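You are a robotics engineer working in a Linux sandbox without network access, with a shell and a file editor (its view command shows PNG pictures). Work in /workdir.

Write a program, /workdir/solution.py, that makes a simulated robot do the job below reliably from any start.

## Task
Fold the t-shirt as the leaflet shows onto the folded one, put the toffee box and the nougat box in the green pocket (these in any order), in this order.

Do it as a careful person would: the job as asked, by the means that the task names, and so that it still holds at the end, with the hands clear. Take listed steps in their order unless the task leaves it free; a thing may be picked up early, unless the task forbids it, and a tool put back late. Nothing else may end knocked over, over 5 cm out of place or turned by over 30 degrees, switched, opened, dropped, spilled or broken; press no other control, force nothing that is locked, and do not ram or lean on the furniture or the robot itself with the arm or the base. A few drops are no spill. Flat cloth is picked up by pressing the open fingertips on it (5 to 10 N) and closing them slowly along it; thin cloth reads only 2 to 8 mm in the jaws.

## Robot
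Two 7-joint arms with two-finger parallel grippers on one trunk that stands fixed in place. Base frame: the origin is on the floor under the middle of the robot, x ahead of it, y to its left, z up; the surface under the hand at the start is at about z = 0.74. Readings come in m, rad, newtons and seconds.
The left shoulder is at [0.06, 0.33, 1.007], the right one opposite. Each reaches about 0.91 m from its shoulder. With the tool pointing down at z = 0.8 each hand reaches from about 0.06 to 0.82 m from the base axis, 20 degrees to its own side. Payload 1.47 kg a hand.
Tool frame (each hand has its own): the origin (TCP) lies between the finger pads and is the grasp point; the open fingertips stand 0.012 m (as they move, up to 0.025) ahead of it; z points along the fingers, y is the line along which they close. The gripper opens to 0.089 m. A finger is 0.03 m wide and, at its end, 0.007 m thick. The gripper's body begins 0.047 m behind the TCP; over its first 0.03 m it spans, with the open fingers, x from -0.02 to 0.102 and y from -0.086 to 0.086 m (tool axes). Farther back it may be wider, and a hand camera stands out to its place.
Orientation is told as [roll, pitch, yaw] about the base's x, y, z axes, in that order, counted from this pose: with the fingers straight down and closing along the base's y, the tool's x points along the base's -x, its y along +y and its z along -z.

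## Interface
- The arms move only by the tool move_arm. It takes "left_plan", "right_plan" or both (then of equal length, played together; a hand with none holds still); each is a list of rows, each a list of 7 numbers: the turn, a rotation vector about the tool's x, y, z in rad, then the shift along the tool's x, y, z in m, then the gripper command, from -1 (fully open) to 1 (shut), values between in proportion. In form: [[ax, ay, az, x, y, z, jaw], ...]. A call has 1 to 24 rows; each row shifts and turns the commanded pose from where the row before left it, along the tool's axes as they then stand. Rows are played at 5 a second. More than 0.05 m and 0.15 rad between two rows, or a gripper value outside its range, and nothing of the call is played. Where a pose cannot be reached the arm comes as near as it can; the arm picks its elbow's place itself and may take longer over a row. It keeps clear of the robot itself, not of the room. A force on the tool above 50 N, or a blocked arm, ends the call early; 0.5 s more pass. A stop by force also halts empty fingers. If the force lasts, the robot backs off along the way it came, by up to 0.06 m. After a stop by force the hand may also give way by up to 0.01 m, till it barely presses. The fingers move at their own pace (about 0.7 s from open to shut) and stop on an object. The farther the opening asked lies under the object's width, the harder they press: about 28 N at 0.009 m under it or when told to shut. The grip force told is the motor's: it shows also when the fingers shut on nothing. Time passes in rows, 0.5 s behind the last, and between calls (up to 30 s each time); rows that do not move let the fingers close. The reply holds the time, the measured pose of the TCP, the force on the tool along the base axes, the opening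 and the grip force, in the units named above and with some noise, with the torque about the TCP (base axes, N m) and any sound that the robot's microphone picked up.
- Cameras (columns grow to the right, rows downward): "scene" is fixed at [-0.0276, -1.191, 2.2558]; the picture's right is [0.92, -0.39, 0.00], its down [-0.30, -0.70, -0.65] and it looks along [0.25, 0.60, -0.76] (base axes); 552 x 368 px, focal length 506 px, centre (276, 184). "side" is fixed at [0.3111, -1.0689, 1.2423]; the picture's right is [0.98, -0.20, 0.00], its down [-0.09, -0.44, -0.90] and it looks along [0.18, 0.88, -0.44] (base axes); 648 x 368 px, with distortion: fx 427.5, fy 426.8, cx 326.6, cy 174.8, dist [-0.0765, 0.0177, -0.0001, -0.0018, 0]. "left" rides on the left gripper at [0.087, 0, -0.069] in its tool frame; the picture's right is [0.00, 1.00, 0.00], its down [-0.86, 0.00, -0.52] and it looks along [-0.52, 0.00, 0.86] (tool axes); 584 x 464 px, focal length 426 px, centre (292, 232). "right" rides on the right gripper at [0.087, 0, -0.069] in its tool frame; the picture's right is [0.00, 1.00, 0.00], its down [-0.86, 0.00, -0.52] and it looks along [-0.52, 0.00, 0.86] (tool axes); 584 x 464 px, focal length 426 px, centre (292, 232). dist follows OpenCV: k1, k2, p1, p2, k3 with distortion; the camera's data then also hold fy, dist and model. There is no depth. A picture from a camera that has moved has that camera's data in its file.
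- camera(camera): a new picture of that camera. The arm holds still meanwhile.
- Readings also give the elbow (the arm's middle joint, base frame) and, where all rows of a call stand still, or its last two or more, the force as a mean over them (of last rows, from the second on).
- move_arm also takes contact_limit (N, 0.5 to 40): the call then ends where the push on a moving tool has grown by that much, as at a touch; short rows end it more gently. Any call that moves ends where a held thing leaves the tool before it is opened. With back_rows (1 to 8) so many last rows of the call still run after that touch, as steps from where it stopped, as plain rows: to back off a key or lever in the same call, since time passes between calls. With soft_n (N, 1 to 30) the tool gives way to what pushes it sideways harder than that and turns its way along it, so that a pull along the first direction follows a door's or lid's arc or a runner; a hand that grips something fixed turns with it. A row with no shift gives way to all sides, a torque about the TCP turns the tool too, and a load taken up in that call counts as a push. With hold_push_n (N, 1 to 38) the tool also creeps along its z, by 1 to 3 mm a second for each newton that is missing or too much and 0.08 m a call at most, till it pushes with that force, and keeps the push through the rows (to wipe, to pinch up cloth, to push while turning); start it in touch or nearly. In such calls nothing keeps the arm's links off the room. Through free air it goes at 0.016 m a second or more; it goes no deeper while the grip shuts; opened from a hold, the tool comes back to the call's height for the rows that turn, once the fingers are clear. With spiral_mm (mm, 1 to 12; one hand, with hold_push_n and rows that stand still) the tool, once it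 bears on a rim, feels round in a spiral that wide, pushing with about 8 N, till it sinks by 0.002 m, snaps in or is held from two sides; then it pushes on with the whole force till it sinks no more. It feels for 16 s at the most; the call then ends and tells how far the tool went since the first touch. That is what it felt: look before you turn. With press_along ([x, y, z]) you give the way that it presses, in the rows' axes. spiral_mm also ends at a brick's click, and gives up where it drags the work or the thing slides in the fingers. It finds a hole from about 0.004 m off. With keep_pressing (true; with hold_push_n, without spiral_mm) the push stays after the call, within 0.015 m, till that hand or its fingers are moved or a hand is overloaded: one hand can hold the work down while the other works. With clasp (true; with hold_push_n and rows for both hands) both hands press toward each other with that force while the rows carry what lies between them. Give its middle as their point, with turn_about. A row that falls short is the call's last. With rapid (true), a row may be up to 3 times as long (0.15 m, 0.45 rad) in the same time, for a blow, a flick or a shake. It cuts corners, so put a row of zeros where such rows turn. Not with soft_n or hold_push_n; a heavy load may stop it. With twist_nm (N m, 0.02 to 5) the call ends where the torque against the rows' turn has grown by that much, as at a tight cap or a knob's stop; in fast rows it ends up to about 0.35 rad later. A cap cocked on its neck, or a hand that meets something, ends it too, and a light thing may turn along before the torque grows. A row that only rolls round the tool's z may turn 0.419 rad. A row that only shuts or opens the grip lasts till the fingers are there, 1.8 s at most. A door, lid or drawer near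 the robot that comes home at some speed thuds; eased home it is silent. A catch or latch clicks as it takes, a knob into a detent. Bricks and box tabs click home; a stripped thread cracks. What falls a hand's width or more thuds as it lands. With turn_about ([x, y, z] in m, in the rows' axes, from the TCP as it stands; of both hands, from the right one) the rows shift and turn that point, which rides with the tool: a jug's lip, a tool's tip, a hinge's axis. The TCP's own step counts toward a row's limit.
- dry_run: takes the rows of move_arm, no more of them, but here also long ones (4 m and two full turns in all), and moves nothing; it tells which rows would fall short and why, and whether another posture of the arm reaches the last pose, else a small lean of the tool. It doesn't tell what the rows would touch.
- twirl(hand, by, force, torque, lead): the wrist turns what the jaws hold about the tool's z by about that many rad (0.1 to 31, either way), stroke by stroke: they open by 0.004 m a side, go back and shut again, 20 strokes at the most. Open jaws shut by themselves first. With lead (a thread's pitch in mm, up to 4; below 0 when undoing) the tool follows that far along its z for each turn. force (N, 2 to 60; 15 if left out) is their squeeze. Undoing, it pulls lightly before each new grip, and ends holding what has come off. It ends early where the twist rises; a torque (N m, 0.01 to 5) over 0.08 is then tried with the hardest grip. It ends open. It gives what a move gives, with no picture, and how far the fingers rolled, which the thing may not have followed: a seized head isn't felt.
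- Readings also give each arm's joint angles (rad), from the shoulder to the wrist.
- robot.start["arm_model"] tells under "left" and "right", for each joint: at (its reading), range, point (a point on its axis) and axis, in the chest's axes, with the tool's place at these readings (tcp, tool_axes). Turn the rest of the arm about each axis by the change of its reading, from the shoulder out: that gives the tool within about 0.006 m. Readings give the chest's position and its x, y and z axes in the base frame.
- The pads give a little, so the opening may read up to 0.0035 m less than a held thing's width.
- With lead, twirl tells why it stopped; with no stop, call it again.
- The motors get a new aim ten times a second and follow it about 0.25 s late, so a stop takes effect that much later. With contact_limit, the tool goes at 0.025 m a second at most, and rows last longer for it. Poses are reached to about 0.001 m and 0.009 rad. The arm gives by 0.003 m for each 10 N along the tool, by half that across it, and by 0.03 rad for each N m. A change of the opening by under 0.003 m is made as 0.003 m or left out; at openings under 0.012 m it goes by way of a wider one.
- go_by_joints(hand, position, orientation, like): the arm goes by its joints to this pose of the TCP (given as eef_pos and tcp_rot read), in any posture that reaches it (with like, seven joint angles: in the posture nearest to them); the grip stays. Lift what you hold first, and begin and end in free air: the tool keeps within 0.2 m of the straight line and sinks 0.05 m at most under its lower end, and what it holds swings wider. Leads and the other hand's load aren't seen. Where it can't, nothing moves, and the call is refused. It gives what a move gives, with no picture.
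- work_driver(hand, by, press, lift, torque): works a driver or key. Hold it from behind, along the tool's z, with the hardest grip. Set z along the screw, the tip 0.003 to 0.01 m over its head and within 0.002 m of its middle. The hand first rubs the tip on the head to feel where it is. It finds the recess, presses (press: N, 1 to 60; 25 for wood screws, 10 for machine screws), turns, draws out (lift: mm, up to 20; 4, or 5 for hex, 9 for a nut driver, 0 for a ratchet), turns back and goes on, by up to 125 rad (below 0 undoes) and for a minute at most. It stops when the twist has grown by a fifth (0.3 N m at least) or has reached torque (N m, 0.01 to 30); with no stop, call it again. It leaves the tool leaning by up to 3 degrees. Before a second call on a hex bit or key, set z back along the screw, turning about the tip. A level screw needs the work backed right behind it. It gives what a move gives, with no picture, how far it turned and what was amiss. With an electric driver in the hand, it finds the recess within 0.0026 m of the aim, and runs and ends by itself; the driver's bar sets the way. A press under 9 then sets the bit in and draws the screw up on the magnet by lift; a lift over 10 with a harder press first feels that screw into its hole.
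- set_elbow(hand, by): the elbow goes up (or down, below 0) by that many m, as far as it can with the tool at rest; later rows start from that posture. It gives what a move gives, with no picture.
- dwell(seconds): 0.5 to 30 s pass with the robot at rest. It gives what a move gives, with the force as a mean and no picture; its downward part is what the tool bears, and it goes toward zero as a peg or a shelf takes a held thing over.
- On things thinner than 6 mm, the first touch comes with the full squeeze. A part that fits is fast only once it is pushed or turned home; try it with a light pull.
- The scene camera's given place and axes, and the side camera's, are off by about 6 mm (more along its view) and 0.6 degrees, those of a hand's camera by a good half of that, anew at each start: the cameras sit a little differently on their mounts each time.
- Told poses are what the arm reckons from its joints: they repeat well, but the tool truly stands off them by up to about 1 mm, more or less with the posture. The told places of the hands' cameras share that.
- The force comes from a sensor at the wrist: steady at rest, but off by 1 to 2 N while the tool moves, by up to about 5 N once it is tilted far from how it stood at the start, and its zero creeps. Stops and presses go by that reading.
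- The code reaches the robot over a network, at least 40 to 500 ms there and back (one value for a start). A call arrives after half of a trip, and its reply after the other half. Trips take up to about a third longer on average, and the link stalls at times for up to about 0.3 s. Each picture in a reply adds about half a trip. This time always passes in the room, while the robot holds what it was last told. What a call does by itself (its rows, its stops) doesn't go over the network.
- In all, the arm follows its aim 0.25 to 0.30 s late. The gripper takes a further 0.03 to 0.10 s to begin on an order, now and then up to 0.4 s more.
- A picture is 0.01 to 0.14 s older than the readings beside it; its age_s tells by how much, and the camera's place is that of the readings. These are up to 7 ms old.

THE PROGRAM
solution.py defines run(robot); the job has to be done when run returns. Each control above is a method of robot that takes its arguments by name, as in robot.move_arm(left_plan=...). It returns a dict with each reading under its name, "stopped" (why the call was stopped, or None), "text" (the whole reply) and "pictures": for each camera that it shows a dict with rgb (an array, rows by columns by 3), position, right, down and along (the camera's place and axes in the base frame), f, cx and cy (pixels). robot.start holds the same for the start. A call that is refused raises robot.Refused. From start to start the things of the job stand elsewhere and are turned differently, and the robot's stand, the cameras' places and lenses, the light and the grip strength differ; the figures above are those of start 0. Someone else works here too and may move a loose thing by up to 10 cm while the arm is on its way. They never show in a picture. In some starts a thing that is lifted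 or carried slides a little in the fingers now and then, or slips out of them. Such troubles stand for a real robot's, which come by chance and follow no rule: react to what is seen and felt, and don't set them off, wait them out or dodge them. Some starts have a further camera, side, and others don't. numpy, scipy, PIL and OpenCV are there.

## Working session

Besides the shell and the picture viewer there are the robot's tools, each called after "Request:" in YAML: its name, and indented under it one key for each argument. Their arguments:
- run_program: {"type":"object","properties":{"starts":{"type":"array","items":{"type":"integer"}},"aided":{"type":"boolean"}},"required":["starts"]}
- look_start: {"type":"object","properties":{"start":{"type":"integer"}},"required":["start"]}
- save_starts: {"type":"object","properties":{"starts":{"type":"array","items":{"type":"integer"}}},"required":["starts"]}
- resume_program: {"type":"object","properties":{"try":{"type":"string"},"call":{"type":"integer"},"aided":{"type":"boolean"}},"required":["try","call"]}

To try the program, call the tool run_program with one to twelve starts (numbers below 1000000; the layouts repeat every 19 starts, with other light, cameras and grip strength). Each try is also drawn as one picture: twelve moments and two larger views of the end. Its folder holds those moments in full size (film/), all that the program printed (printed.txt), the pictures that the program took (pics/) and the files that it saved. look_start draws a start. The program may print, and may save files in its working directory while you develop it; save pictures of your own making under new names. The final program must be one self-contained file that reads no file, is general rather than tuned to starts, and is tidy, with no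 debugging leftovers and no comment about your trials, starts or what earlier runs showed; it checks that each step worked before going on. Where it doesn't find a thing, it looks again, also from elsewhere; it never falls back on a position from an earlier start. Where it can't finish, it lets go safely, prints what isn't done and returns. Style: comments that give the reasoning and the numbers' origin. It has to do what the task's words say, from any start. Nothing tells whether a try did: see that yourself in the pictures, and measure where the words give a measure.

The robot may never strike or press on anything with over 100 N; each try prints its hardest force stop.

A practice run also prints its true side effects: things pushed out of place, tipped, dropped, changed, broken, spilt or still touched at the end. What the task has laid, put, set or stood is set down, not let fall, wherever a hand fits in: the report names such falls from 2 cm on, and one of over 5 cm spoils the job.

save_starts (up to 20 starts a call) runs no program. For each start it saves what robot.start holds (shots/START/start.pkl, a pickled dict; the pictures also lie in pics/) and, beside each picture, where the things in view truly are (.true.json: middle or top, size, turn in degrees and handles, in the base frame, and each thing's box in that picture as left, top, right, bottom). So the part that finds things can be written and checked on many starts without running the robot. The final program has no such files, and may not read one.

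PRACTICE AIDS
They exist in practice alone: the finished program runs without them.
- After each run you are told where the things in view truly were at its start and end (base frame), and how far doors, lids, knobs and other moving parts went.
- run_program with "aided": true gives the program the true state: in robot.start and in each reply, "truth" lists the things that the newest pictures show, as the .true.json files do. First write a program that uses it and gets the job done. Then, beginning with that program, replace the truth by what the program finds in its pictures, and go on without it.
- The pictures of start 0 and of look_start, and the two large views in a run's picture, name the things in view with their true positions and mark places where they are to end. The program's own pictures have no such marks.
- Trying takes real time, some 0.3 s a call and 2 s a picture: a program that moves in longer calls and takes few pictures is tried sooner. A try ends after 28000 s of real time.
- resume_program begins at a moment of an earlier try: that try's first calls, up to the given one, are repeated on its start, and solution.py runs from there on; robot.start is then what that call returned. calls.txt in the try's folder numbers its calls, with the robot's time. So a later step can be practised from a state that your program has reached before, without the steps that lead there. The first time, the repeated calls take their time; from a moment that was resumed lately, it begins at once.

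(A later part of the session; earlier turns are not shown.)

View /workdir/v/a.png

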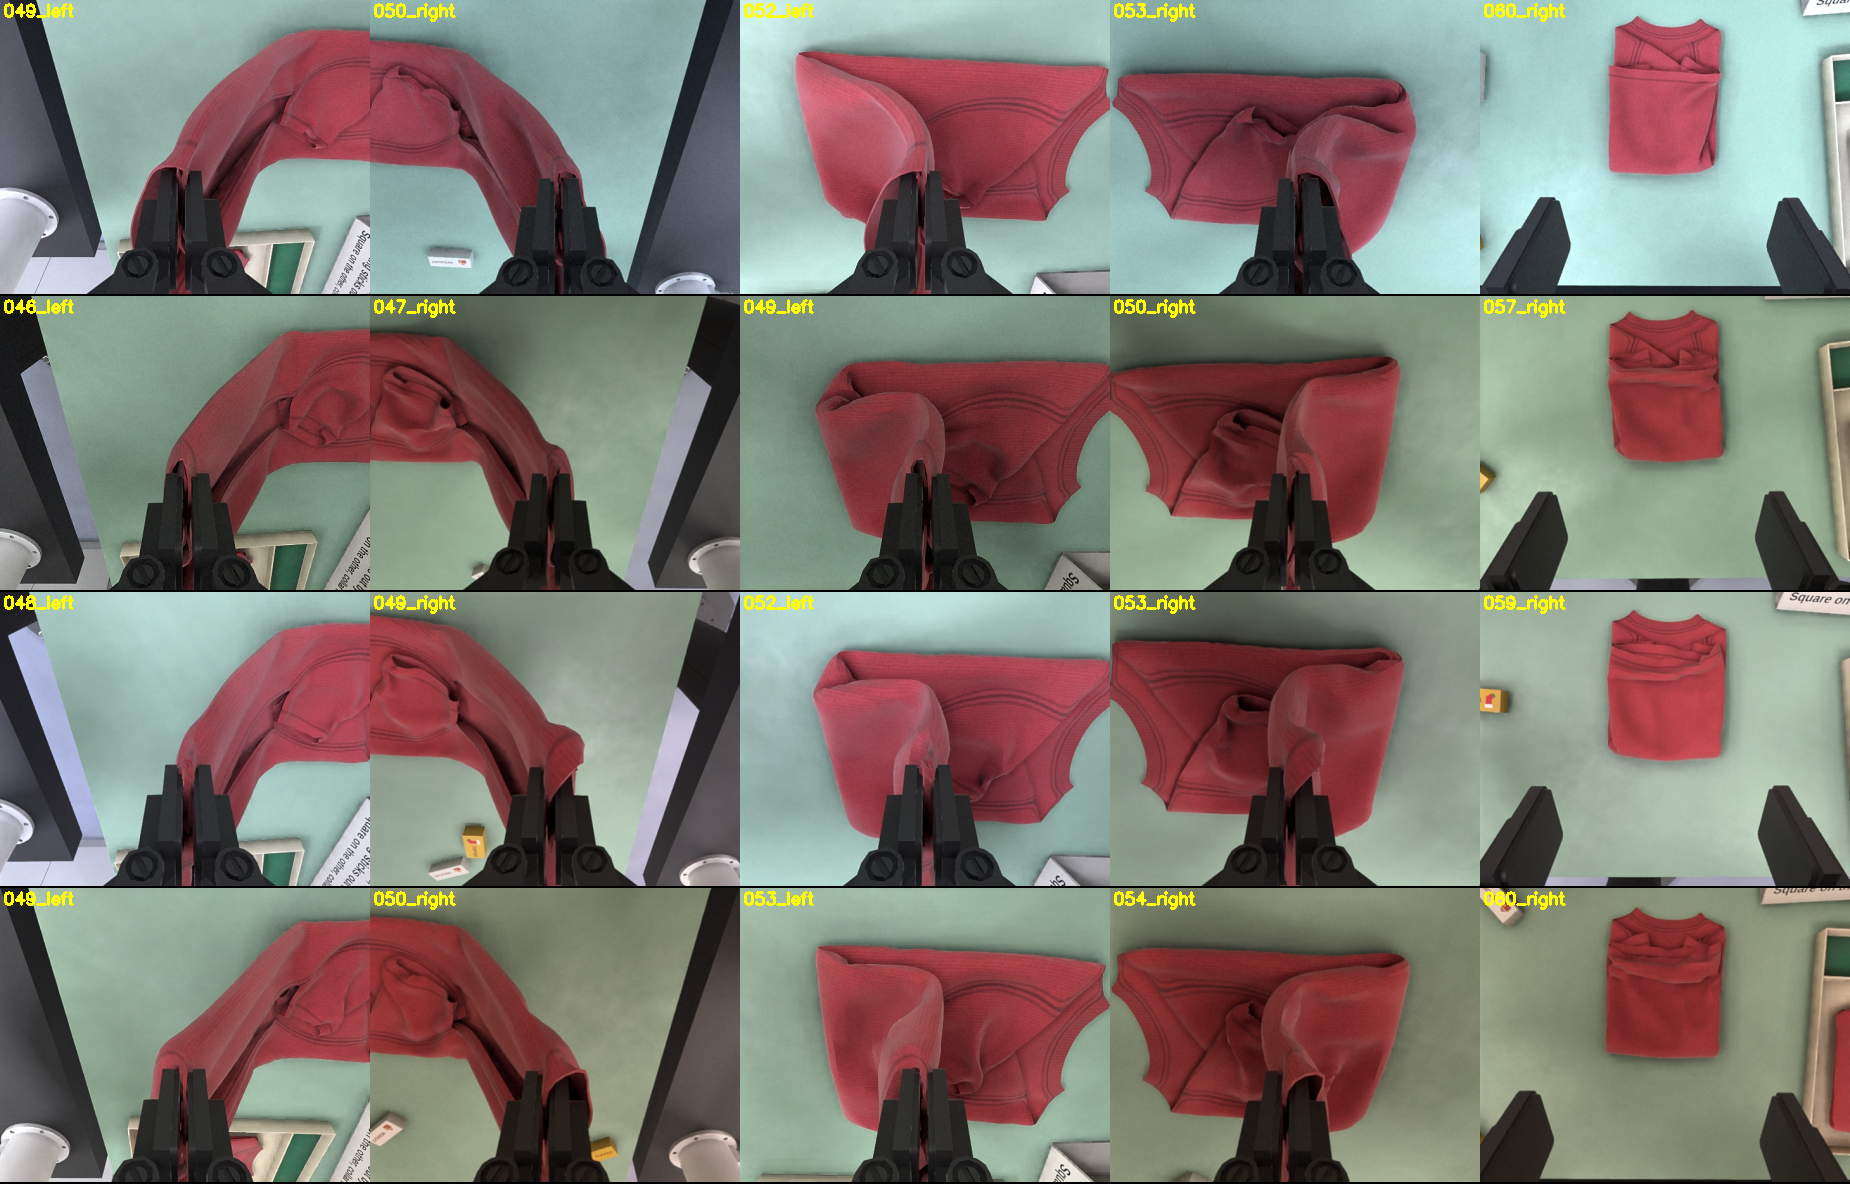

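```bash
cd /workdir && ls && ls runs | tail -30 && wc -l src/* && cat src/a_core.py
```

```text
__pycache__
build.sh
e1.py
e2.py
e3.py
e4.py
e5.py
e6.py
e7.py
idlib.py
ids.py
lib0.py
lib1.py
mont.py
pics
runs
shots
solution.py
src
stages.py
start0
tops.py
v
vis.py
007_start0
007_start1
007_start12
007_start14
008_start0
008_start1
008_start12
008_start14
008_start16
008_start3
008_start5
008_start7
009_start0
009_start1
009_start12
009_start14
009_start3
009_start5
010_start0
010_start1
010_start10
010_start12
010_start13
010_start14
010_start16
010_start3
010_start5
010_start6
010_start7
010_start9
  132 src/a_core.py
   99 src/b_vision.py
  226 src/c_steps.py
   35 src/dbg.py
    7 src/var.py
  499 total
import cv2
import numpy as np
from scipy.spatial.transform import Rotation

HANDS = ('left', 'right')
SIDE = {'left': 1, 'right': -1}
TABLE = 0.74
TIP = 0.025
OPEN = 0.089
DOWN = np.diag([-1., 1., -1.])


class Trouble(Exception):
    """A step did not go as planned."""


def unit(angle):
    return np.array([np.cos(np.radians(angle)), np.sin(np.radians(angle))])


def tilt(lean):
    return Rotation.from_rotvec(np.radians([lean[1], -lean[0], 0.])).as_matrix()


def attitude(yaw=0., lean=(0, 0)):
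    return tilt(lean) @ Rotation.from_euler('z', yaw, degrees=True).as_matrix() @ DOWN


def shoulder(hand):
    return np.array([0.06, 0.33 * SIDE[hand], 1.007])


def stretch(hand, tip, axes):
    wrist = tip - 0.272 * axes[:, 2] - shoulder(hand)
    along = wrist @ axes[:, 2]
    return np.hypot(np.linalg.norm(wrist - along * axes[:, 2]) - 0.076, along)


def reachable(hand, tip, axes, gap, toward=None, limit=0.62):
    if toward is None:
        toward = (tip - shoulder(hand))[:2]
    toward = np.array(toward) / np.linalg.norm(toward) * (1 if stretch(hand, tip, axes) > 0.4 else -1)
    tried = [tilt(extra * toward) @ axes for extra in range(61)]
    miss = [max(0.19 - reach, reach - limit, 0) for reach in (stretch(hand, tip, t) for t in tried)]
    return tip, tried[int(np.argmin(miss))], gap


def pose(hand, xy, z, yaw, lean=(0, 0), gap=0., **options):
    return reachable(hand, np.array([xy[0], xy[1], z], float), attitude(yaw, lean), gap, **options)


class Arms:
    def __init__(self, robot):
        self.robot = robot
        self.reading = robot.start
        self.aim = {h: (*self.measured(h), self.gap(h) if self.reading[h + '_gripper_force'] < 2 else 0.) for h in HANDS}

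    def measured(self, hand):
        axes = Rotation.from_euler('xyz', self.reading[hand + '_tcp_rot']).as_matrix() @ DOWN
        return np.array(self.reading[hand + '_eef_pos']) + TIP * axes[:, 2], axes

    def gap(self, hand):
        return self.reading[hand + '_finger_gap']

    def force(self, hand):
        return np.array(self.reading[hand + '_force'])

    def between(self, keys, step, turn):
        now = {h: self.aim[h] for h in keys[0]}
        steps = []
        for key in keys:
            goal = {h: tuple(old if new is None else new for old, new in zip(now[h], key[h])) for h in now}
            spin = {h: Rotation.from_matrix(goal[h][1] @ now[h][1].T).as_rotvec() for h in now}
            count = max(1, *(int(np.ceil(max((np.linalg.norm(goal[h][0] - now[h][0]) + TIP * np.linalg.norm(spin[h])) / step,
                                             np.linalg.norm(spin[h]) / turn))) for h in now))
            for t in np.arange(1, count + 1) / count:
                steps.append({h: (now[h][0] + t * (goal[h][0] - now[h][0]),
                                  Rotation.from_rotvec(t * spin[h]).as_matrix() @ now[h][1],
                                  goal[h][2]) for h in now})
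            now = goal
        return steps

    def move(self, *keys, step=0.048, turn=0.145, tag='', **options):
        steps = self.between(keys, step, turn)
        for first in range(0, len(steps), 24):
            plans = {h + '_plan': [] for h in keys[0]}
            for stage in steps[first:first + 24]:
                for h, (tip, axes, gap) in stage.items():
                    old_tip, old_axes, _ = self.aim[h]
                    shift = (tip - TIP * axes[:, 2]) - (old_tip - TIP * old_axes[:, 2])
                    row = [*Rotation.from_matrix(old_axes.T @ axes).as_rotvec(), *(old_axes.T @ shift), 1 - 2 * gap / OPEN]
                    plans[h + '_plan'].append([float(v) for v in row])
                    self.aim[h] = (tip, axes, gap)
            self.reading = self.robot.move_arm(**plans, **options)
            show(self, tag, keys[0])  #DBG
            short = False
            for h in keys[0]:
                tip, axes, gap = self.aim[h]
                real_tip, real_axes = self.measured(h)
                off = np.linalg.norm(real_tip - tip)
                if self.reading['stopped']:
                    self.aim[h] = (real_tip, real_axes, gap)
                elif 'hold_push_n' in options:
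                    crept = (real_tip - tip - 0.0003 * self.force(h)) @ axes[:, 2]
                    self.aim[h] = (tip + crept * axes[:, 2], axes, gap)
                elif off > 0.015:
                    self.aim[h] = (real_tip, real_axes, gap)
                    short = True
                elif off > 0.002 and np.linalg.norm(self.force(h)) < 2.5:
                    self.aim[h] = (real_tip, axes, gap)
            if self.reading['stopped']:
                if 'contact_limit' in options:
                    return
                raise Trouble('the arm was stopped: ' + self.reading['stopped'])
            if short:
                raise Trouble('a hand fell short of its aim')

    def shifted(self, hand, by, gap=None):
        tip, axes, _ = self.aim[hand]
        return reachable(hand, tip + by, axes, gap, limit=0.632)

    def swing(self, hand, tip, yaw, joints):
        axes = attitude(yaw)
        self.reading = self.robot.go_by_joints(hand=hand, position=[float(v) for v in tip - TIP * axes[:, 2]],
                                               orientation=[0., 0., float(np.radians(yaw))], like=joints)
        self.aim[hand] = (*self.measured(hand), self.aim[hand][2])
        show(self, 'swing', [hand])  #DBG

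    def picture(self, camera):
        reply = self.robot.camera(camera=camera)
        self.truth = reply.get('truth')  #DBG
        return reply['pictures'][camera]
```

```bash
cd /workdir && cat src/dbg.py src/b_vision.py && cat build.sh && cat src/var.py
```

```text
def log(*a):
    with open('log.txt', 'a') as f: print(*a, file=f)
np.set_printoptions(precision=3, suppress=True, linewidth=200)
MODEL = {}
def links(h, q):
    m = MODEL[h]; R = np.eye(3); t = np.zeros(3); P = []
    for a, p, ax, qq in zip(m['at'], m['point'], m['axis'], q):
        p = np.array(p); P.append(R @ p + t); ax = np.array(ax); ax = ax / np.linalg.norm(ax)
        Q = Rotation.from_rotvec(ax * (qq - a)).as_matrix(); t = R @ (p - Q @ p) + t; R = R @ Q
    return np.array(P) + [0, 0, 1.007]
def blobs(g, h):
    P = links(h, g.reading[h + '_joint angles']); tip, R = g.measured(h); p = tip - TIP * R[:, 2]; out = []
    ch = [P[0] - [0, 0, .26], P[0], P[2], P[3], P[4], p - .247 * R[:, 2], p - .08 * R[:, 2]]
    for a, b in zip(ch, ch[1:]): out += [[*(a + (b - a) * t), .055] for t in np.linspace(0, 1, 8)]
    out += [[*(p + R @ v), .025] for v in ([.087, 0, -.069], [0, .05, -.05], [0, -.05, -.05], [0, 0, 0])]
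    return np.array(out)
def clearance(g):
    if not MODEL:
        if 'arm_model' not in g.robot.start: return ''
        MODEL.update(g.robot.start['arm_model'])
    A, B = blobs(g, 'left'), blobs(g, 'right')
    D = np.linalg.norm(A[:, None, :3] - B[None, :, :3], axis=2) - A[:, None, 3] - B[None, :, 3]
    i, j = np.unravel_index(D.argmin(), D.shape)
    return 'clear %.3f (%d,%d)' % (D.min(), i // 8, j // 8)
def show(g, tag, hs):
    r = g.reading
    for h in hs:
        log(tag, h[0], 't', r['time'], g.measured(h)[0], 'err', np.round((g.measured(h)[0] - g.aim[h][0]) * 1000), 'F', r[h + '_force'], 'gap', r[h + '_finger_gap'], r[h + '_gripper_force'], clearance(g), 'q', np.round(r[h + '_joint angles'], 1), (r['stopped'] or '')[:90])
    extra = [l for l in r['text'].split('\n') if not l.startswith(('time', 'left', 'right', 'chest'))]
    if extra: log('   TEXT', extra)
def tr(g, name='red t-shirt'):
    t = next((t for t in (g.truth or []) if t['name'] == name), None)
    log('TRUTH', t and {k: v for k, v in t.items() if k not in ('corners', 'box')}); return t


CELL = 0.001
GRID_X = np.arange(0.10, 1.00, CELL)
GRID_Y = np.arange(-0.80, 0.75, CELL)


def from_above(picture, z):
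    offset = [GRID_X[:, None] - picture['position'][0], GRID_Y[None, :] - picture['position'][1], z - picture['position'][2]]
    depth, right, down = (sum(o * a for o, a in zip(offset, picture[axis])) for axis in ('along', 'right', 'down'))
    ahead = depth > 0.02
    depth = np.where(ahead, depth, 1)
    col = (picture['cx'] + picture['f'] * right / depth - 0.5).astype(np.float32)
    row = (picture['cy'] + picture['f'] * down / depth - 0.5).astype(np.float32)
    height, width = picture['rgb'].shape[:2]
    fingers = (row > 0.64 * height) & (np.abs(col - width / 2) > 0.225 * width)
    seen = ahead & (col > 1) & (col < width - 2) & (row > 1) & (row < height - 2) & ~fingers
    rgb = cv2.remap(cv2.GaussianBlur(np.asarray(picture['rgb'], np.float32), (0, 0), 0.7), col, row, cv2.INTER_LINEAR)
    return rgb, seen


def cells(mask):
    i, j = np.nonzero(mask)
    return np.stack([GRID_X[i], GRID_Y[j]], 1)


def patches(mask, seen, least):
    mask = cv2.morphologyEx((mask & seen).astype(np.uint8), cv2.MORPH_OPEN, np.ones((3, 3), np.uint8))
    unseen = cv2.dilate((~seen).astype(np.uint8), np.ones((7, 7), np.uint8)) > 0
    found = []
    for contour in cv2.findContours(mask, cv2.RETR_EXTERNAL, cv2.CHAIN_APPROX_NONE)[0]:
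        if cv2.contourArea(contour) * CELL ** 2 > least:
            filled = cv2.drawContours(np.zeros_like(mask), [contour], 0, 1, -1) > 0
            found.append(Patch(filled, cells(filled & unseen)))
    return found


def redness(rgb):
    return (rgb[..., 0] - rgb[..., 1]) / (rgb[..., 0] + rgb[..., 1] + 10)


class Patch:
    def __init__(self, mask, cut):
        self.mask, self.cut = mask, cut
        self.points = cells(mask)
        self.area = len(self.points) * CELL ** 2
        self.centre = self.points.mean(0)
        self.turn_to(0.)

    def turn_to(self, angle):
        self.angle = angle
        self.u, self.v = unit(angle), unit(angle + 90)
        self.a, self.b = self.points @ self.u, self.points @ self.v

    def world(self, a, b):
        return a * self.u + b * self.v

    def outline(self, which, low, high):
        main, other = (self.a, self.b) if which in ('left', 'right') else (self.b, self.a)
        sign = 1 if which in ('left', 'far') else -1
        inside = (main >= low) & (main < high)
        if inside.sum() < 20:
            raise Trouble('the cloth does not have the expected outline')
        slot = ((main[inside] - low) / 0.004).astype(int)
        best = np.full(slot.max() + 1, -9.)
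        np.maximum.at(best, slot, sign * other[inside])
        there = np.nonzero(best > -9)[0]
        return low + 0.004 * (there + 0.5), sign * best[there]

    def edge(self, which, low, high):
        return float(np.median(self.outline(which, low, high)[1]))

    def slant(self, which, low, high):
        along, across = self.outline(which, low, high)
        half = len(along) // 2
        slope = np.median((across[-half:] - across[:half]) / (along[-half:] - along[:half]))
        return np.degrees(np.arctan(slope)) * (1 if which in ('left', 'right') else -1)

    def align(self, sides, start, end, guess=None):
        if guess is None:
            guess = (cv2.minAreaRect(self.points.astype(np.float32))[2] + 45) % 90 - 45
        self.turn_to(guess)
        for _ in range(2):
            near = self.a.min()
            self.turn_to(self.angle + np.mean([self.slant(s, near + start, near + end) for s in sides]))


def mosaic(pictures, z):
    rgb, seen = from_above(pictures[-1], z)
    for picture in pictures[-2::-1]:
        more_rgb, more_seen = from_above(picture, z)
        rgb = np.where(seen[..., None], rgb, more_rgb)
        seen |= more_seen
    return rgb, seen


def red_patches(pictures, z, least=0.015):
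    rgb, seen = mosaic(pictures, z)
    return patches(redness(rgb) > 0.15, seen, least)
#!/bin/sh
cd /workdir/src && cat a_core.py dbg.py b_vision.py c_steps.py $EXTRA > ../solution.py && python3 -m py_compile ../solution.py
IDS={0: [0.46, 0.17, 0.42, -0.19], 1: [0.29, 0.66, 0.46, -0.07], 2: [0.46, 0.28, 0.46, -0.04], 3: [0.43, 0.31, 0.39, -0.04], 4: [0.46, 0.27, 0.43, -0.17], 5: [0.45, 0.12, 0.42, -0.19], 6: [0.41, 0.21, 0.45, -0.09], 7: [0.35, 0.61, 0.44, -0.14], 8: [0.45, 0.11, 0.44, -0.26], 9: [0.49, 0.34, 0.44, -0.15], 10: [0.44, 0.27, 0.44, -0.14], 11: [0.4, 0.24, 0.43, -0.18], 12: [0.49, 0.21, 0.44, -0.27], 13: [0.42, 0.19, 0.51, -0.25], 14: [0.45, 0.26, 0.43, -0.17], 15: [0.44, 0.14, 0.44, -0.28], 16: [0.42, 0.18, 0.47, -0.16], 17: [0.49, 0.2, 0.43, -0.17], 18: [0.36, 0.29, 0.38, -0.11]}
def layout(robot):
    r=robot.start; v=np.array([*r['left_eef_pos'][:2],*r['right_eef_pos'][:2]]); return min(IDS,key=lambda s:np.abs(v-IDS[s]).sum())
HEM=[(.04,.047,5,0,7),(.036,.026,4,0,10),(.036,.028,4,8,7),(.045,.038,4,6,7),(.03,.024,4,15,7),(.05,.055,4,0,9)]
SPIN=[(.05,2),(.08,2),(.08,4)]
FIN=[(.05,.04,55,7),(.05,.04,35,7),(.055,.05,45,9),(.045,.034,45,7)]
VARIANTS={s:dict(hem=HEM[i%6],spin=SPIN[i%3 if i<6 else (i+1)%3],fin=FIN[i%4]) for i,s in enumerate([0,14,12,1,5,3,16,7,13,9,6,10])}
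```

```bash
cd /workdir && cat src/c_steps.py
```

```text
WIDTH = 0.183
YAW = {'left': 0, 'right': 180}


def get_ready(arms):
    arms.move({h: (np.array([0.40, 0.3 * SIDE[h] if h == 'right' else max(arms.aim[h][0][1], 0.25), 1.0]), None, OPEN) for h in HANDS}, tag='out')
    arms.swing('right', np.array([0.40, -0.3, 1.0]), 180, [0.3, -0.3, -0.3, 2.1, -0.1, 1.3, 0.1])
    arms.swing('left', np.array([0.42, 0.25, 1.0]), 10, [0.5, -0.3, -0.3, 2.1, -0.1, 1.3, -2.7])


def look_down(arms, hand, xy, height=0.55):
    """Camera over xy."""
    tip = np.array(xy) + [-0.05, 0]
    arms.move({hand: pose(hand, tip, TABLE + height - 0.125, 180, (28, 0), OPEN)}, tag='look')
    return arms.picture(hand)


def find_cloth(arms, xy, z, height=0.55):
    xy = np.array(xy, float)
    pictures, view = [], xy
    for attempt in range(4):
        pictures.append(look_down(arms, 'right', view, height))
        found = red_patches(pictures, z)
        tr(arms)  #DBG
        if found:
            cloth = min(found, key=lambda p: np.linalg.norm(p.centre - xy))
            if not len(cloth.cut):
                return cloth
            xy = cloth.centre
            view = xy + 0.5 * (cloth.cut[np.argmax(np.linalg.norm(cloth.cut - view, axis=1))] - xy)
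    raise Trouble('the shirt is not in view')


def pinch(arms, grips, force=7):
    """grips: hand -> pose with the fingertips on the cloth."""
    arms.move(*({h: (tip + [0, 0, up], axes, gap) for h, (tip, axes, gap) in grips.items()} for up in (0.035, 0.012, 0.)), tag='above')
    still = {h: (None, None, None) for h in grips}
    arms.move(still, still, hold_push_n=force, tag='press')
    count = int(np.ceil((max(g[2] for g in grips.values()) - 0.014) / 0.005))
    closing = [{h: (None, None, g[2] + (0.014 - g[2]) * i / count) for h, g in grips.items()} for i in range(1, count + 1)]
    arms.move(*closing, {h: (None, None, 0.) for h in grips}, hold_push_n=force, tag='close')
    if min(arms.gap(h) for h in grips) < 0.001:
        raise Trouble('a pinch missed the cloth')


def let_go(arms, hands, outward, gap=0.03):
    out = np.array([*outward, 0.])
    arms.move({h: (None, None, gap) for h in hands},
              {h: arms.shifted(h, 0.025 * out + [0, 0, 0.005]) for h in hands},
              {h: arms.shifted(h, 0.04 * out + [0, 0, 0.08]) for h in hands}, tag='open')


def park_left(arms):
    arms.move({'left': pose('left', (0.42, 0.3), 0.98, 10, gap=0.04)}, tag='park')


def face_down(arms, shirt):
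    shirt.align(('left', 'right'), 0.03, 0.22)
    near = shirt.a.min()
    left, right = (shirt.edge(s, near + 0.03, near + 0.22) for s in ('left', 'right'))
    middle = (left + right) / 2
    line = middle + WIDTH / 2 + 0.007
    hem, top = (shirt.edge(s, line - 0.015, line + 0.015) for s in ('near', 'far'))
    log('shirt', shirt.angle, shirt.world(hem, middle), 'width', left - right, 'top', top - hem, 'span', shirt.b.max() - middle, middle - shirt.b.min())  #DBG
    gap = 0.052
    spot = {'left': top - 0.021, 'right': hem + 0.017}
    grips = {h: pose(h, shirt.world(spot[h], line), TABLE + 0.004, YAW[h] + shirt.angle, gap=gap, toward=shirt.u) for h in HANDS}
    arms.move({'left': (grips['left'][0] + [0, 0, 0.08], *grips['left'][1:]),
               'right': (grips['right'][0] + [0.03, -0.06, 0.08], *grips['right'][1:])}, tag='hover')
    pinch(arms, grips)
    x0, y0 = shirt.world(hem, middle)
    goal = float(np.clip(-0.03 + 0.7 * max(x0 - 0.25, 0), y0 - 0.09, y0 - 0.04))
    hang = line - shirt.b.min() - gap / 2
    x = {h: x0 + spot[h] - hem for h in HANDS}

    def ridge(y, height, lean=0, lag=0, twist=0, far_lean=0):
        return {'left': pose('left', (x['left'], y), TABLE + 0.004 + height, twist, (0, far_lean)),
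                'right': pose('right', (x['right'], y - lag), TABLE + 0.004 + height, 180, (0, lean))}
    y = y0 + WIDTH / 2
    end = goal - WIDTH / 2 + gap / 2
    down = end + hang + 0.04
    arms.move(ridge(y, 0.03), ridge(y - 0.02, 0.08, 10), ridge(y - 0.04, 0.2, 30), ridge(y - 0.02, hang + 0.03, 45, 0.03, 10),
              ridge(down + 0.02, hang + 0.03, 55, 0.07, 20), step=0.04, tag='lift')
    arms.move(ridge(down, hang, 55, 0.06, 18), ridge(down - 0.10, hang - 0.09, 48, 0.03, 8), ridge(down - 0.20, hang - 0.18, 38),
              ridge(end + 0.06, 0.04, 10), ridge(end + 0.03, 0.015, 5), ridge(end, 0.01, 0), step=0.03, tag='lay')
    let_go(arms, HANDS, (0, -1))
    park_left(arms)
    return np.array([x0 + 0.22, goal + 0.06])


def second_side(arms, shirt):
    shirt.align(('right',), 0.05, 0.38, 0.)
    near = shirt.a.min()
    fold = shirt.edge('right', near + 0.05, near + 0.38)
    side = shirt.edge('left', near + 0.015, near + 0.05)
    hem = shirt.edge('near', side - 0.04, side - 0.01)
    cuff = shirt.b.max()
    cuff_a = float(np.median(shirt.a[shirt.b > cuff - 0.004]))
    log('half', shirt.angle, shirt.world(hem, fold), 'side', side - fold, 'cuff', cuff - fold, cuff_a - hem)  #DBG
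    gap, bite = 0.038, 0.030
    spot = {'left': (cuff_a - 0.005, cuff - bite), 'right': (hem + 0.014, side - bite)}
    grips = {h: pose(h, shirt.world(a, b + gap / 2), TABLE + 0.004, YAW[h] + shirt.angle + (10 if h == 'left' else 0), gap=gap, toward=shirt.u) for h, (a, b) in spot.items()}
    arms.move({'left': (grips['left'][0] + [0, 0, 0.08], *grips['left'][1:]),
               'right': (grips['right'][0] + [0.03, -0.08, 0.08], *grips['right'][1:])}, tag='hover')
    pinch(arms, grips)
    arms.picture('left'); arms.picture('right'); tr(arms)  #DBG
    line = fold + gap / 2 + WIDTH
    keys = []
    for angle in (25, 50, 70, 90, 110, 130, 150, 165, 180):
        key = {}
        for h, (a, b) in spot.items():
            radius = b + gap / 2 - line
            across = line + radius * unit(angle)[0] + (0.0 if h == 'left' else -0.014) * angle / 180
            height = 0.8 * radius * unit(angle)[1] + 0.014 * angle / 180
            lean = 15 * angle / 180 if h == 'right' else 0
            key[h] = pose(h, shirt.world(a, across), TABLE + 0.004 + height, YAW[h] + shirt.angle + (10 if h == 'left' else 0), lean * shirt.v)
        keys.append(key)
    arms.move(*keys, step=0.03, tag='fold')
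    let_go(arms, HANDS, -shirt.v)
    park_left(arms)
    return shirt.world(hem + 0.22, line - WIDTH / 2)


def hem_to_collar(arms, strip):
    strip.align(('left', 'right'), 0.05, 0.38, 0.)
    near = strip.a.min()
    left, right = (strip.edge(s, near + 0.05, near + 0.38) for s in ('left', 'right'))
    middle = (left + right) / 2
    collar = strip.a.max()
    across = {h: middle + SIDE[h] * 0.066 for h in HANDS}
    hem = {h: strip.edge('near', across[h] - 0.015, across[h] + 0.015) for h in HANDS}
    log('strip', strip.angle, strip.world(near, middle), 'widths', [round(strip.edge('left', near + t, near + t + .04) - strip.edge('right', near + t, near + t + .04), 3) for t in (.02, .12, .22, .3, .37)], 'max', strip.b.max() - strip.b.min(), 'len', collar - hem['left'], collar - hem['right'])  #DBG
    gap, bite, out, scoop, force = V['hem']
    yaw = {'left': 270 + strip.angle, 'right': -270 + strip.angle}
    wait = {h: strip.world(near + 0.14, middle + SIDE[h] * 0.2) for h in HANDS}
    arms.move(*({'left': pose('left', wait['left'], 0.93, l, gap=gap), 'right': pose('right', wait['right'], 0.93, r, gap=gap)}
                for l, r in ((90, -210), (180, -240), (yaw['left'], yaw['right']))), tag='spin')

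    def hands(a, height, forward=0, gap=0., **options):
        return {h: pose(h, strip.world(a if a is not None else hem[h] + bite - gap / 2, across[h]), TABLE + 0.004 + height, yaw[h], -SIDE[h] * out * strip.v + forward * strip.u, gap, **options) for h in HANDS}
    arms.move(hands(None, 0.08, scoop, gap=gap), tag='hover')
    pinch(arms, hands(None, 0.005, scoop, gap=gap), force)
    start = np.mean(list(hem.values()))
    free = collar - start - bite
    arms.move(hands(start + 0.02, 0.04), hands(start + 0.07, 0.14), hands(start + 0.13, 0.225), step=0.035, tag='raise')
    arms.picture('left'); arms.picture('right'); tr(arms)  #DBG
    collar = start + 0.13 + free - 0.225 + 0.05
    end = collar - 0.015 - min(bite, 0.03)
    arms.move(hands(end - 0.11, 0.175), hands(end - 0.06, 0.12), step=0.03, tag='over')
    arms.picture('left'); arms.picture('right'); tr(arms); log('collar expected', strip.world(collar, middle))  #DBG
    arms.move(hands(end - 0.02, 0.06), hands(end, 0.022), step=0.025, tag='down')
    let_go(arms, HANDS, strip.u)
    arms.move({'left': pose('left', (0.42, 0.35), 0.98, 180, gap=0.04), 'right': pose('right', strip.world(end - 0.1, middle - 0.1), 0.95, -225, gap=0.04)}, tag='park')
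    return strip.world(collar - 0.11, middle)


def measure_packet(packet):
    packet.align(('left', 'right'), 0.03, 0.19)
    near = packet.a.min()
    packet.left, packet.right = (packet.edge(s, near + 0.03, near + 0.19) for s in ('left', 'right'))
    packet.middle = (packet.left + packet.right) / 2
    packet.near = packet.edge('near', packet.middle - 0.06, packet.middle + 0.06)
    packet.far = packet.a.max()
    log('packet', round(packet.angle, 1), packet.world((packet.near + packet.far) / 2, packet.middle), 'w %.3f l %.3f maxw %.3f maxl %.3f' % (packet.left - packet.right, packet.far - packet.near, np.ptp(packet.b), np.ptp(packet.a)))  #DBG
    return packet


def turn_round(arms, packet):
    start = packet.world((packet.near + packet.far) / 2, packet.middle)
    goal = np.array([start[0] - 0.06, start[1]])
    gap, force = V['spin']
    tip, axes, _ = pose('right', start, TABLE + 0.016, -270 + packet.angle, gap=gap)
    arms.move({'right': (tip + [0, 0, 0.10], attitude(-225), gap)}, {'right': (tip + [0, 0, 0.04], axes, gap)}, {'right': (tip, axes, gap)}, tag='hover')
    still = {'right': (None, None, None)}
    arms.move(still, still, hold_push_n=force, tag='press')
    z = arms.aim['right'][0][2]
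    arms.move(*({'right': pose('right', start + t * (goal - start), z, -270 + packet.angle + t * (180 - packet.angle), gap=gap)} for t in (0.5, 1.)), hold_push_n=force, tag='twist')
    arms.move({'right': arms.shifted('right', [0, 0, 0.06])}, {'right': pose('right', goal, 0.9, -150, gap=gap)}, tag='up')
    return goal


def onto_pile(arms, packet, pile):
    gap, bite, lean_left, force = V['fin']
    spread = {'left': 0.072, 'right': -0.068}
    lean = {'left': -lean_left, 'right': 8}
    yaw = {'left': 90, 'right': -270}

    def hands(frame, a, b, z, gap=0., forward=0, more=0):
        return {h: pose(h, frame.world(a, b + spread[h]), z, yaw[h] + frame.angle, (lean[h] - more * (h == 'left')) * frame.v + forward * frame.u * (h == 'right'), gap, limit=0.63) for h in HANDS}
    grip = packet.far - bite + gap / 2
    hover = hands(packet, grip, packet.middle, TABLE + 0.10, gap)
    arms.move({'left': (hover['left'][0] + [0, 0.12, 0.06], attitude(120), gap), 'right': (hover['right'][0] + [0, -0.06, 0.06], attitude(-225), gap)}, hover, tag='hover')
    pinch(arms, hands(packet, grip, packet.middle, TABLE + 0.02, gap), force)
    hang = packet.far - packet.near - bite
    top = TABLE + 0.025
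    arms.move(hands(packet, grip - 0.01, packet.middle, TABLE + 0.06), hands(packet, grip - 0.07, packet.middle, top + hang + 0.03), step=0.03, tag='lift')
    arms.picture('scene'); arms.picture('left'); arms.picture('right'); tr(arms)  #DBG
    end = (pile.near + pile.far) / 2 - (packet.far - packet.near) / 2 + bite

    def over(a, height):
        return hands(pile, a, pile.middle, top + height, more=60 - lean_left)
    arms.move(over(end + hang + 0.01, hang + 0.03), step=0.03, turn=0.12, tag='carry')
    arms.picture('scene'); arms.picture('right'); tr(arms)  #DBG
    arms.move(over(end + hang + 0.005, hang), over(end + hang - 0.055, hang - 0.055), over(end + 0.06, 0.06), over(end + 0.02, 0.03), over(end, 0.022), step=0.025, tag='lay')
    arms.picture('scene'); tr(arms)  #DBG
    let_go(arms, HANDS, -pile.u, 0.045)
    arms.move({'left': pose('left', (0.42, 0.3), 0.98, 90, gap=0.04), 'right': pose('right', pile.centre, 1.0, -225, gap=0.04)}, tag='park')


def run(robot):
    global V
    V = VARIANTS[layout(robot)]; log('variant', V)
    arms = Arms(robot)
    get_ready(arms)
    where = face_down(arms, find_cloth(arms, (0.48, 0.0), TABLE + 0.003, 0.6))
    where = second_side(arms, find_cloth(arms, where, TABLE + 0.004))
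    where = hem_to_collar(arms, find_cloth(arms, where, TABLE + 0.007))
    where = turn_round(arms, measure_packet(find_cloth(arms, where, TABLE + 0.013, 0.46)))
    pile = measure_packet(find_cloth(arms, (0.42, -0.45), TABLE + 0.02, 0.5))
    packet = measure_packet(find_cloth(arms, where, TABLE + 0.013, 0.46))
    onto_pile(arms, packet, pile)
    measure_packet(find_cloth(arms, pile.centre, TABLE + 0.035, 0.48))
    for c in ('scene', 'side'):  #DBG
        if c in robot.start['pictures']: arms.picture(c)  #DBG
```

```bash
cd /workdir && cat stages.py mont.py && ls runs/010_start0 runs/010_start0/pics runs/010_start0/film && cat runs/010_start0/printed.txt | head -30; grep -h TRUTH runs/010_start0/log.txt | tail -3
```

```text
import vis,glob,cv2,sys,numpy as np,json
# usage: stages.py RUN "i,j,k" [cell px] ; overhead looks grouped by consecutive call numbers; last picture of each group
pre=sys.argv[1]; want=[int(v) for v in sys.argv[2].split(',')]; px=int(sys.argv[3]) if len(sys.argv)>3 else 300
half=float(sys.argv[4]) if len(sys.argv)>4 else .2
rows=[]
for d in sorted(glob.glob(f'runs/{pre}_start*'),key=lambda d:int(d.split('start')[1])):
    groups=[]; last=None
    for f in sorted(glob.glob(d+'/pics/*_right.png'))[1:]:
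        c=json.load(open(f[:-4]+'.json')); p=np.array(c['position']); a=np.array(c['along'])
        if p[2]>1.13 and a[2]<-.9 and c['right'][1]<-.9:
            n=int(f.split('/')[-1][:3])
            if last is not None and n-last[0]<=4 and np.linalg.norm(p-last[1])<.22: groups[-1].append(f)
            else: groups.append([f])
            last=(n,p)
    row=[]
    for k in want:
        im=np.zeros((px,px,3),np.uint8)
        if -len(groups)<=k<len(groups):
            c=vis.loadpic(groups[k][-1]); p=np.array(c['position']); a=np.array(c['along']); m=p+a*(.75-p[2])/a[2]
            t=vis.top(c,.755,m[0]-.3,m[0]+.3,m[1]-.3,m[1]+.3,.002,False).astype(float); r=((t[...,2]-t[...,1])/(t[...,2]+t[...,1]+10)>.15).astype(np.uint8)
            n,lab,st,ce=cv2.connectedComponentsWithStats(r)
            if n>1:
                i=1+np.argmax(st[1:,4]); m=np.array([m[0]+.3-.002*(st[i,1]+st[i,3]/2),m[1]+.3-.002*(st[i,0]+st[i,2]/2)])
            im=cv2.resize(vis.top(c,.755,m[0]-half,m[0]+half,m[1]-half,m[1]+half,2*half/px,False),(px,px))
            cv2.putText(im,d.split('start')[1]+':'+str(k),(3,18),0,.6,(0,255,255),2)
        row.append(im)
    rows.append(np.hstack(row))
n=max(1,min(len(rows),1850//(px*len(want))))
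while len(rows)%n: rows.append(rows[0]*0)
cv2.imwrite('v/a.png',np.vstack([np.hstack(rows[i:i+n]) for i in range(0,len(rows),n)]))
import sys,cv2,glob,numpy as np,os
def mont(fs,out,cols=3,w=540):
    ims=[]
    for f in fs:
        im=cv2.imread(f) if isinstance(f,str) else f
        h=int(w*.8); s=min(w/im.shape[1],h/im.shape[0]); im=cv2.resize(im,None,fx=s,fy=s,interpolation=cv2.INTER_AREA if s<1 else cv2.INTER_CUBIC)
        c=np.zeros((h,w,3),np.uint8); c[:im.shape[0],:im.shape[1]]=im[:h,:w]
        if isinstance(f,str): cv2.putText(c,os.path.basename(f)[:-4],(3,16),0,.55,(0,255,255),2)
        ims.append(c)
    while len(ims)%cols: ims.append(ims[0]*0)
    cv2.imwrite(out,np.vstack([np.hstack(ims[i:i+cols]) for i in range(0,len(ims),cols)]))
if __name__=='__main__':
    d=sorted(glob.glob('/workdir/runs/'+sys.argv[1]+'*'))[-1]
    pats=sys.argv[4:] or ['*']
    fs=[f for p in pats for f in sorted(glob.glob(d+'/pics/'+p+'.png')) if not os.path.basename(f).startswith('000')]
    mont(fs,'/workdir/v/a.png',int(sys.argv[2]),int(sys.argv[3]))
runs/010_start0:
calls.txt
film
film.png
log.txt
pics
printed.txt
solution.py

runs/010_start0/film:
00_0s.png
01_11s.png
02_36s.png
03_48s.png
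04_68s.png
05_80s.png
06_101s.png
07_117s.png
08_131s.png
09_142s.png
10_158s.png
11_159s.png

runs/010_start0/pics:
000_left.json
000_left.png
000_right.json
000_right.png
000_scene.json
000_scene.png
000_side.json
000_side.png
006_right.json
006_right.png
009_right.json
009_right.png
023_right.json
023_right.png
030_left.json
030_left.png
031_right.json
031_right.png
038_right.json
038_right.png
049_left.json
049_left.png
050_right.json
050_right.png
052_left.json
052_left.png
053_right.json
053_right.png
060_right.json
060_right.png
067_right.json
067_right.png
070_right.json
070_right.png
078_scene.json
078_scene.png
079_left.json
079_left.png
080_right.json
080_right.png
082_scene.json
082_scene.png
083_right.json
083_right.png
085_scene.json
085_scene.png
090_right.json
090_right.png
091_scene.json
091_scene.png
092_side.json
092_side.png
TRUTH {'name': 'red t-shirt', 'centre': [0.477, -0.492, 0.888], 'top_z': 1.0, 'own_corners': [[0.432, -0.426, 0.811], [0.464, -0.556, 0.786], [0.462, -0.47, 0.843], [0.494, -0.511, 0.816]], 'lies_open': 0.1, 'neck': [0.492, -0.5, 0.763]}
TRUTH {'name': 'red t-shirt', 'centre': [0.367, -0.504, 0.78], 'top_z': 0.814, 'own_corners': [[0.409, -0.428, 0.766], [0.449, -0.562, 0.768], [0.407, -0.479, 0.775], [0.444, -0.516, 0.778]], 'lies_open': 0.27, 'neck': [0.484, -0.495, 0.758]}
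TRUTH {'name': 'red t-shirt', 'centre': [0.368, -0.504, 0.779], 'top_z': 0.807, 'own_corners': [[0.408, -0.428, 0.766], [0.45, -0.562, 0.767], [0.408, -0.478, 0.775], [0.445, -0.516, 0.776]], 'lies_open': 0.3, 'neck': [0.484, -0.493, 0.753]}
```

View /workdir/start0/pics/000_scene.png

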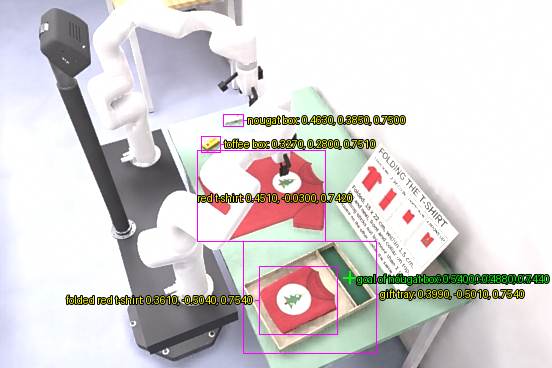

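```bash
cd /workdir && python3 stages.py 010 "2,3,5,6" 230 0.24
```

```text
(no output)
```

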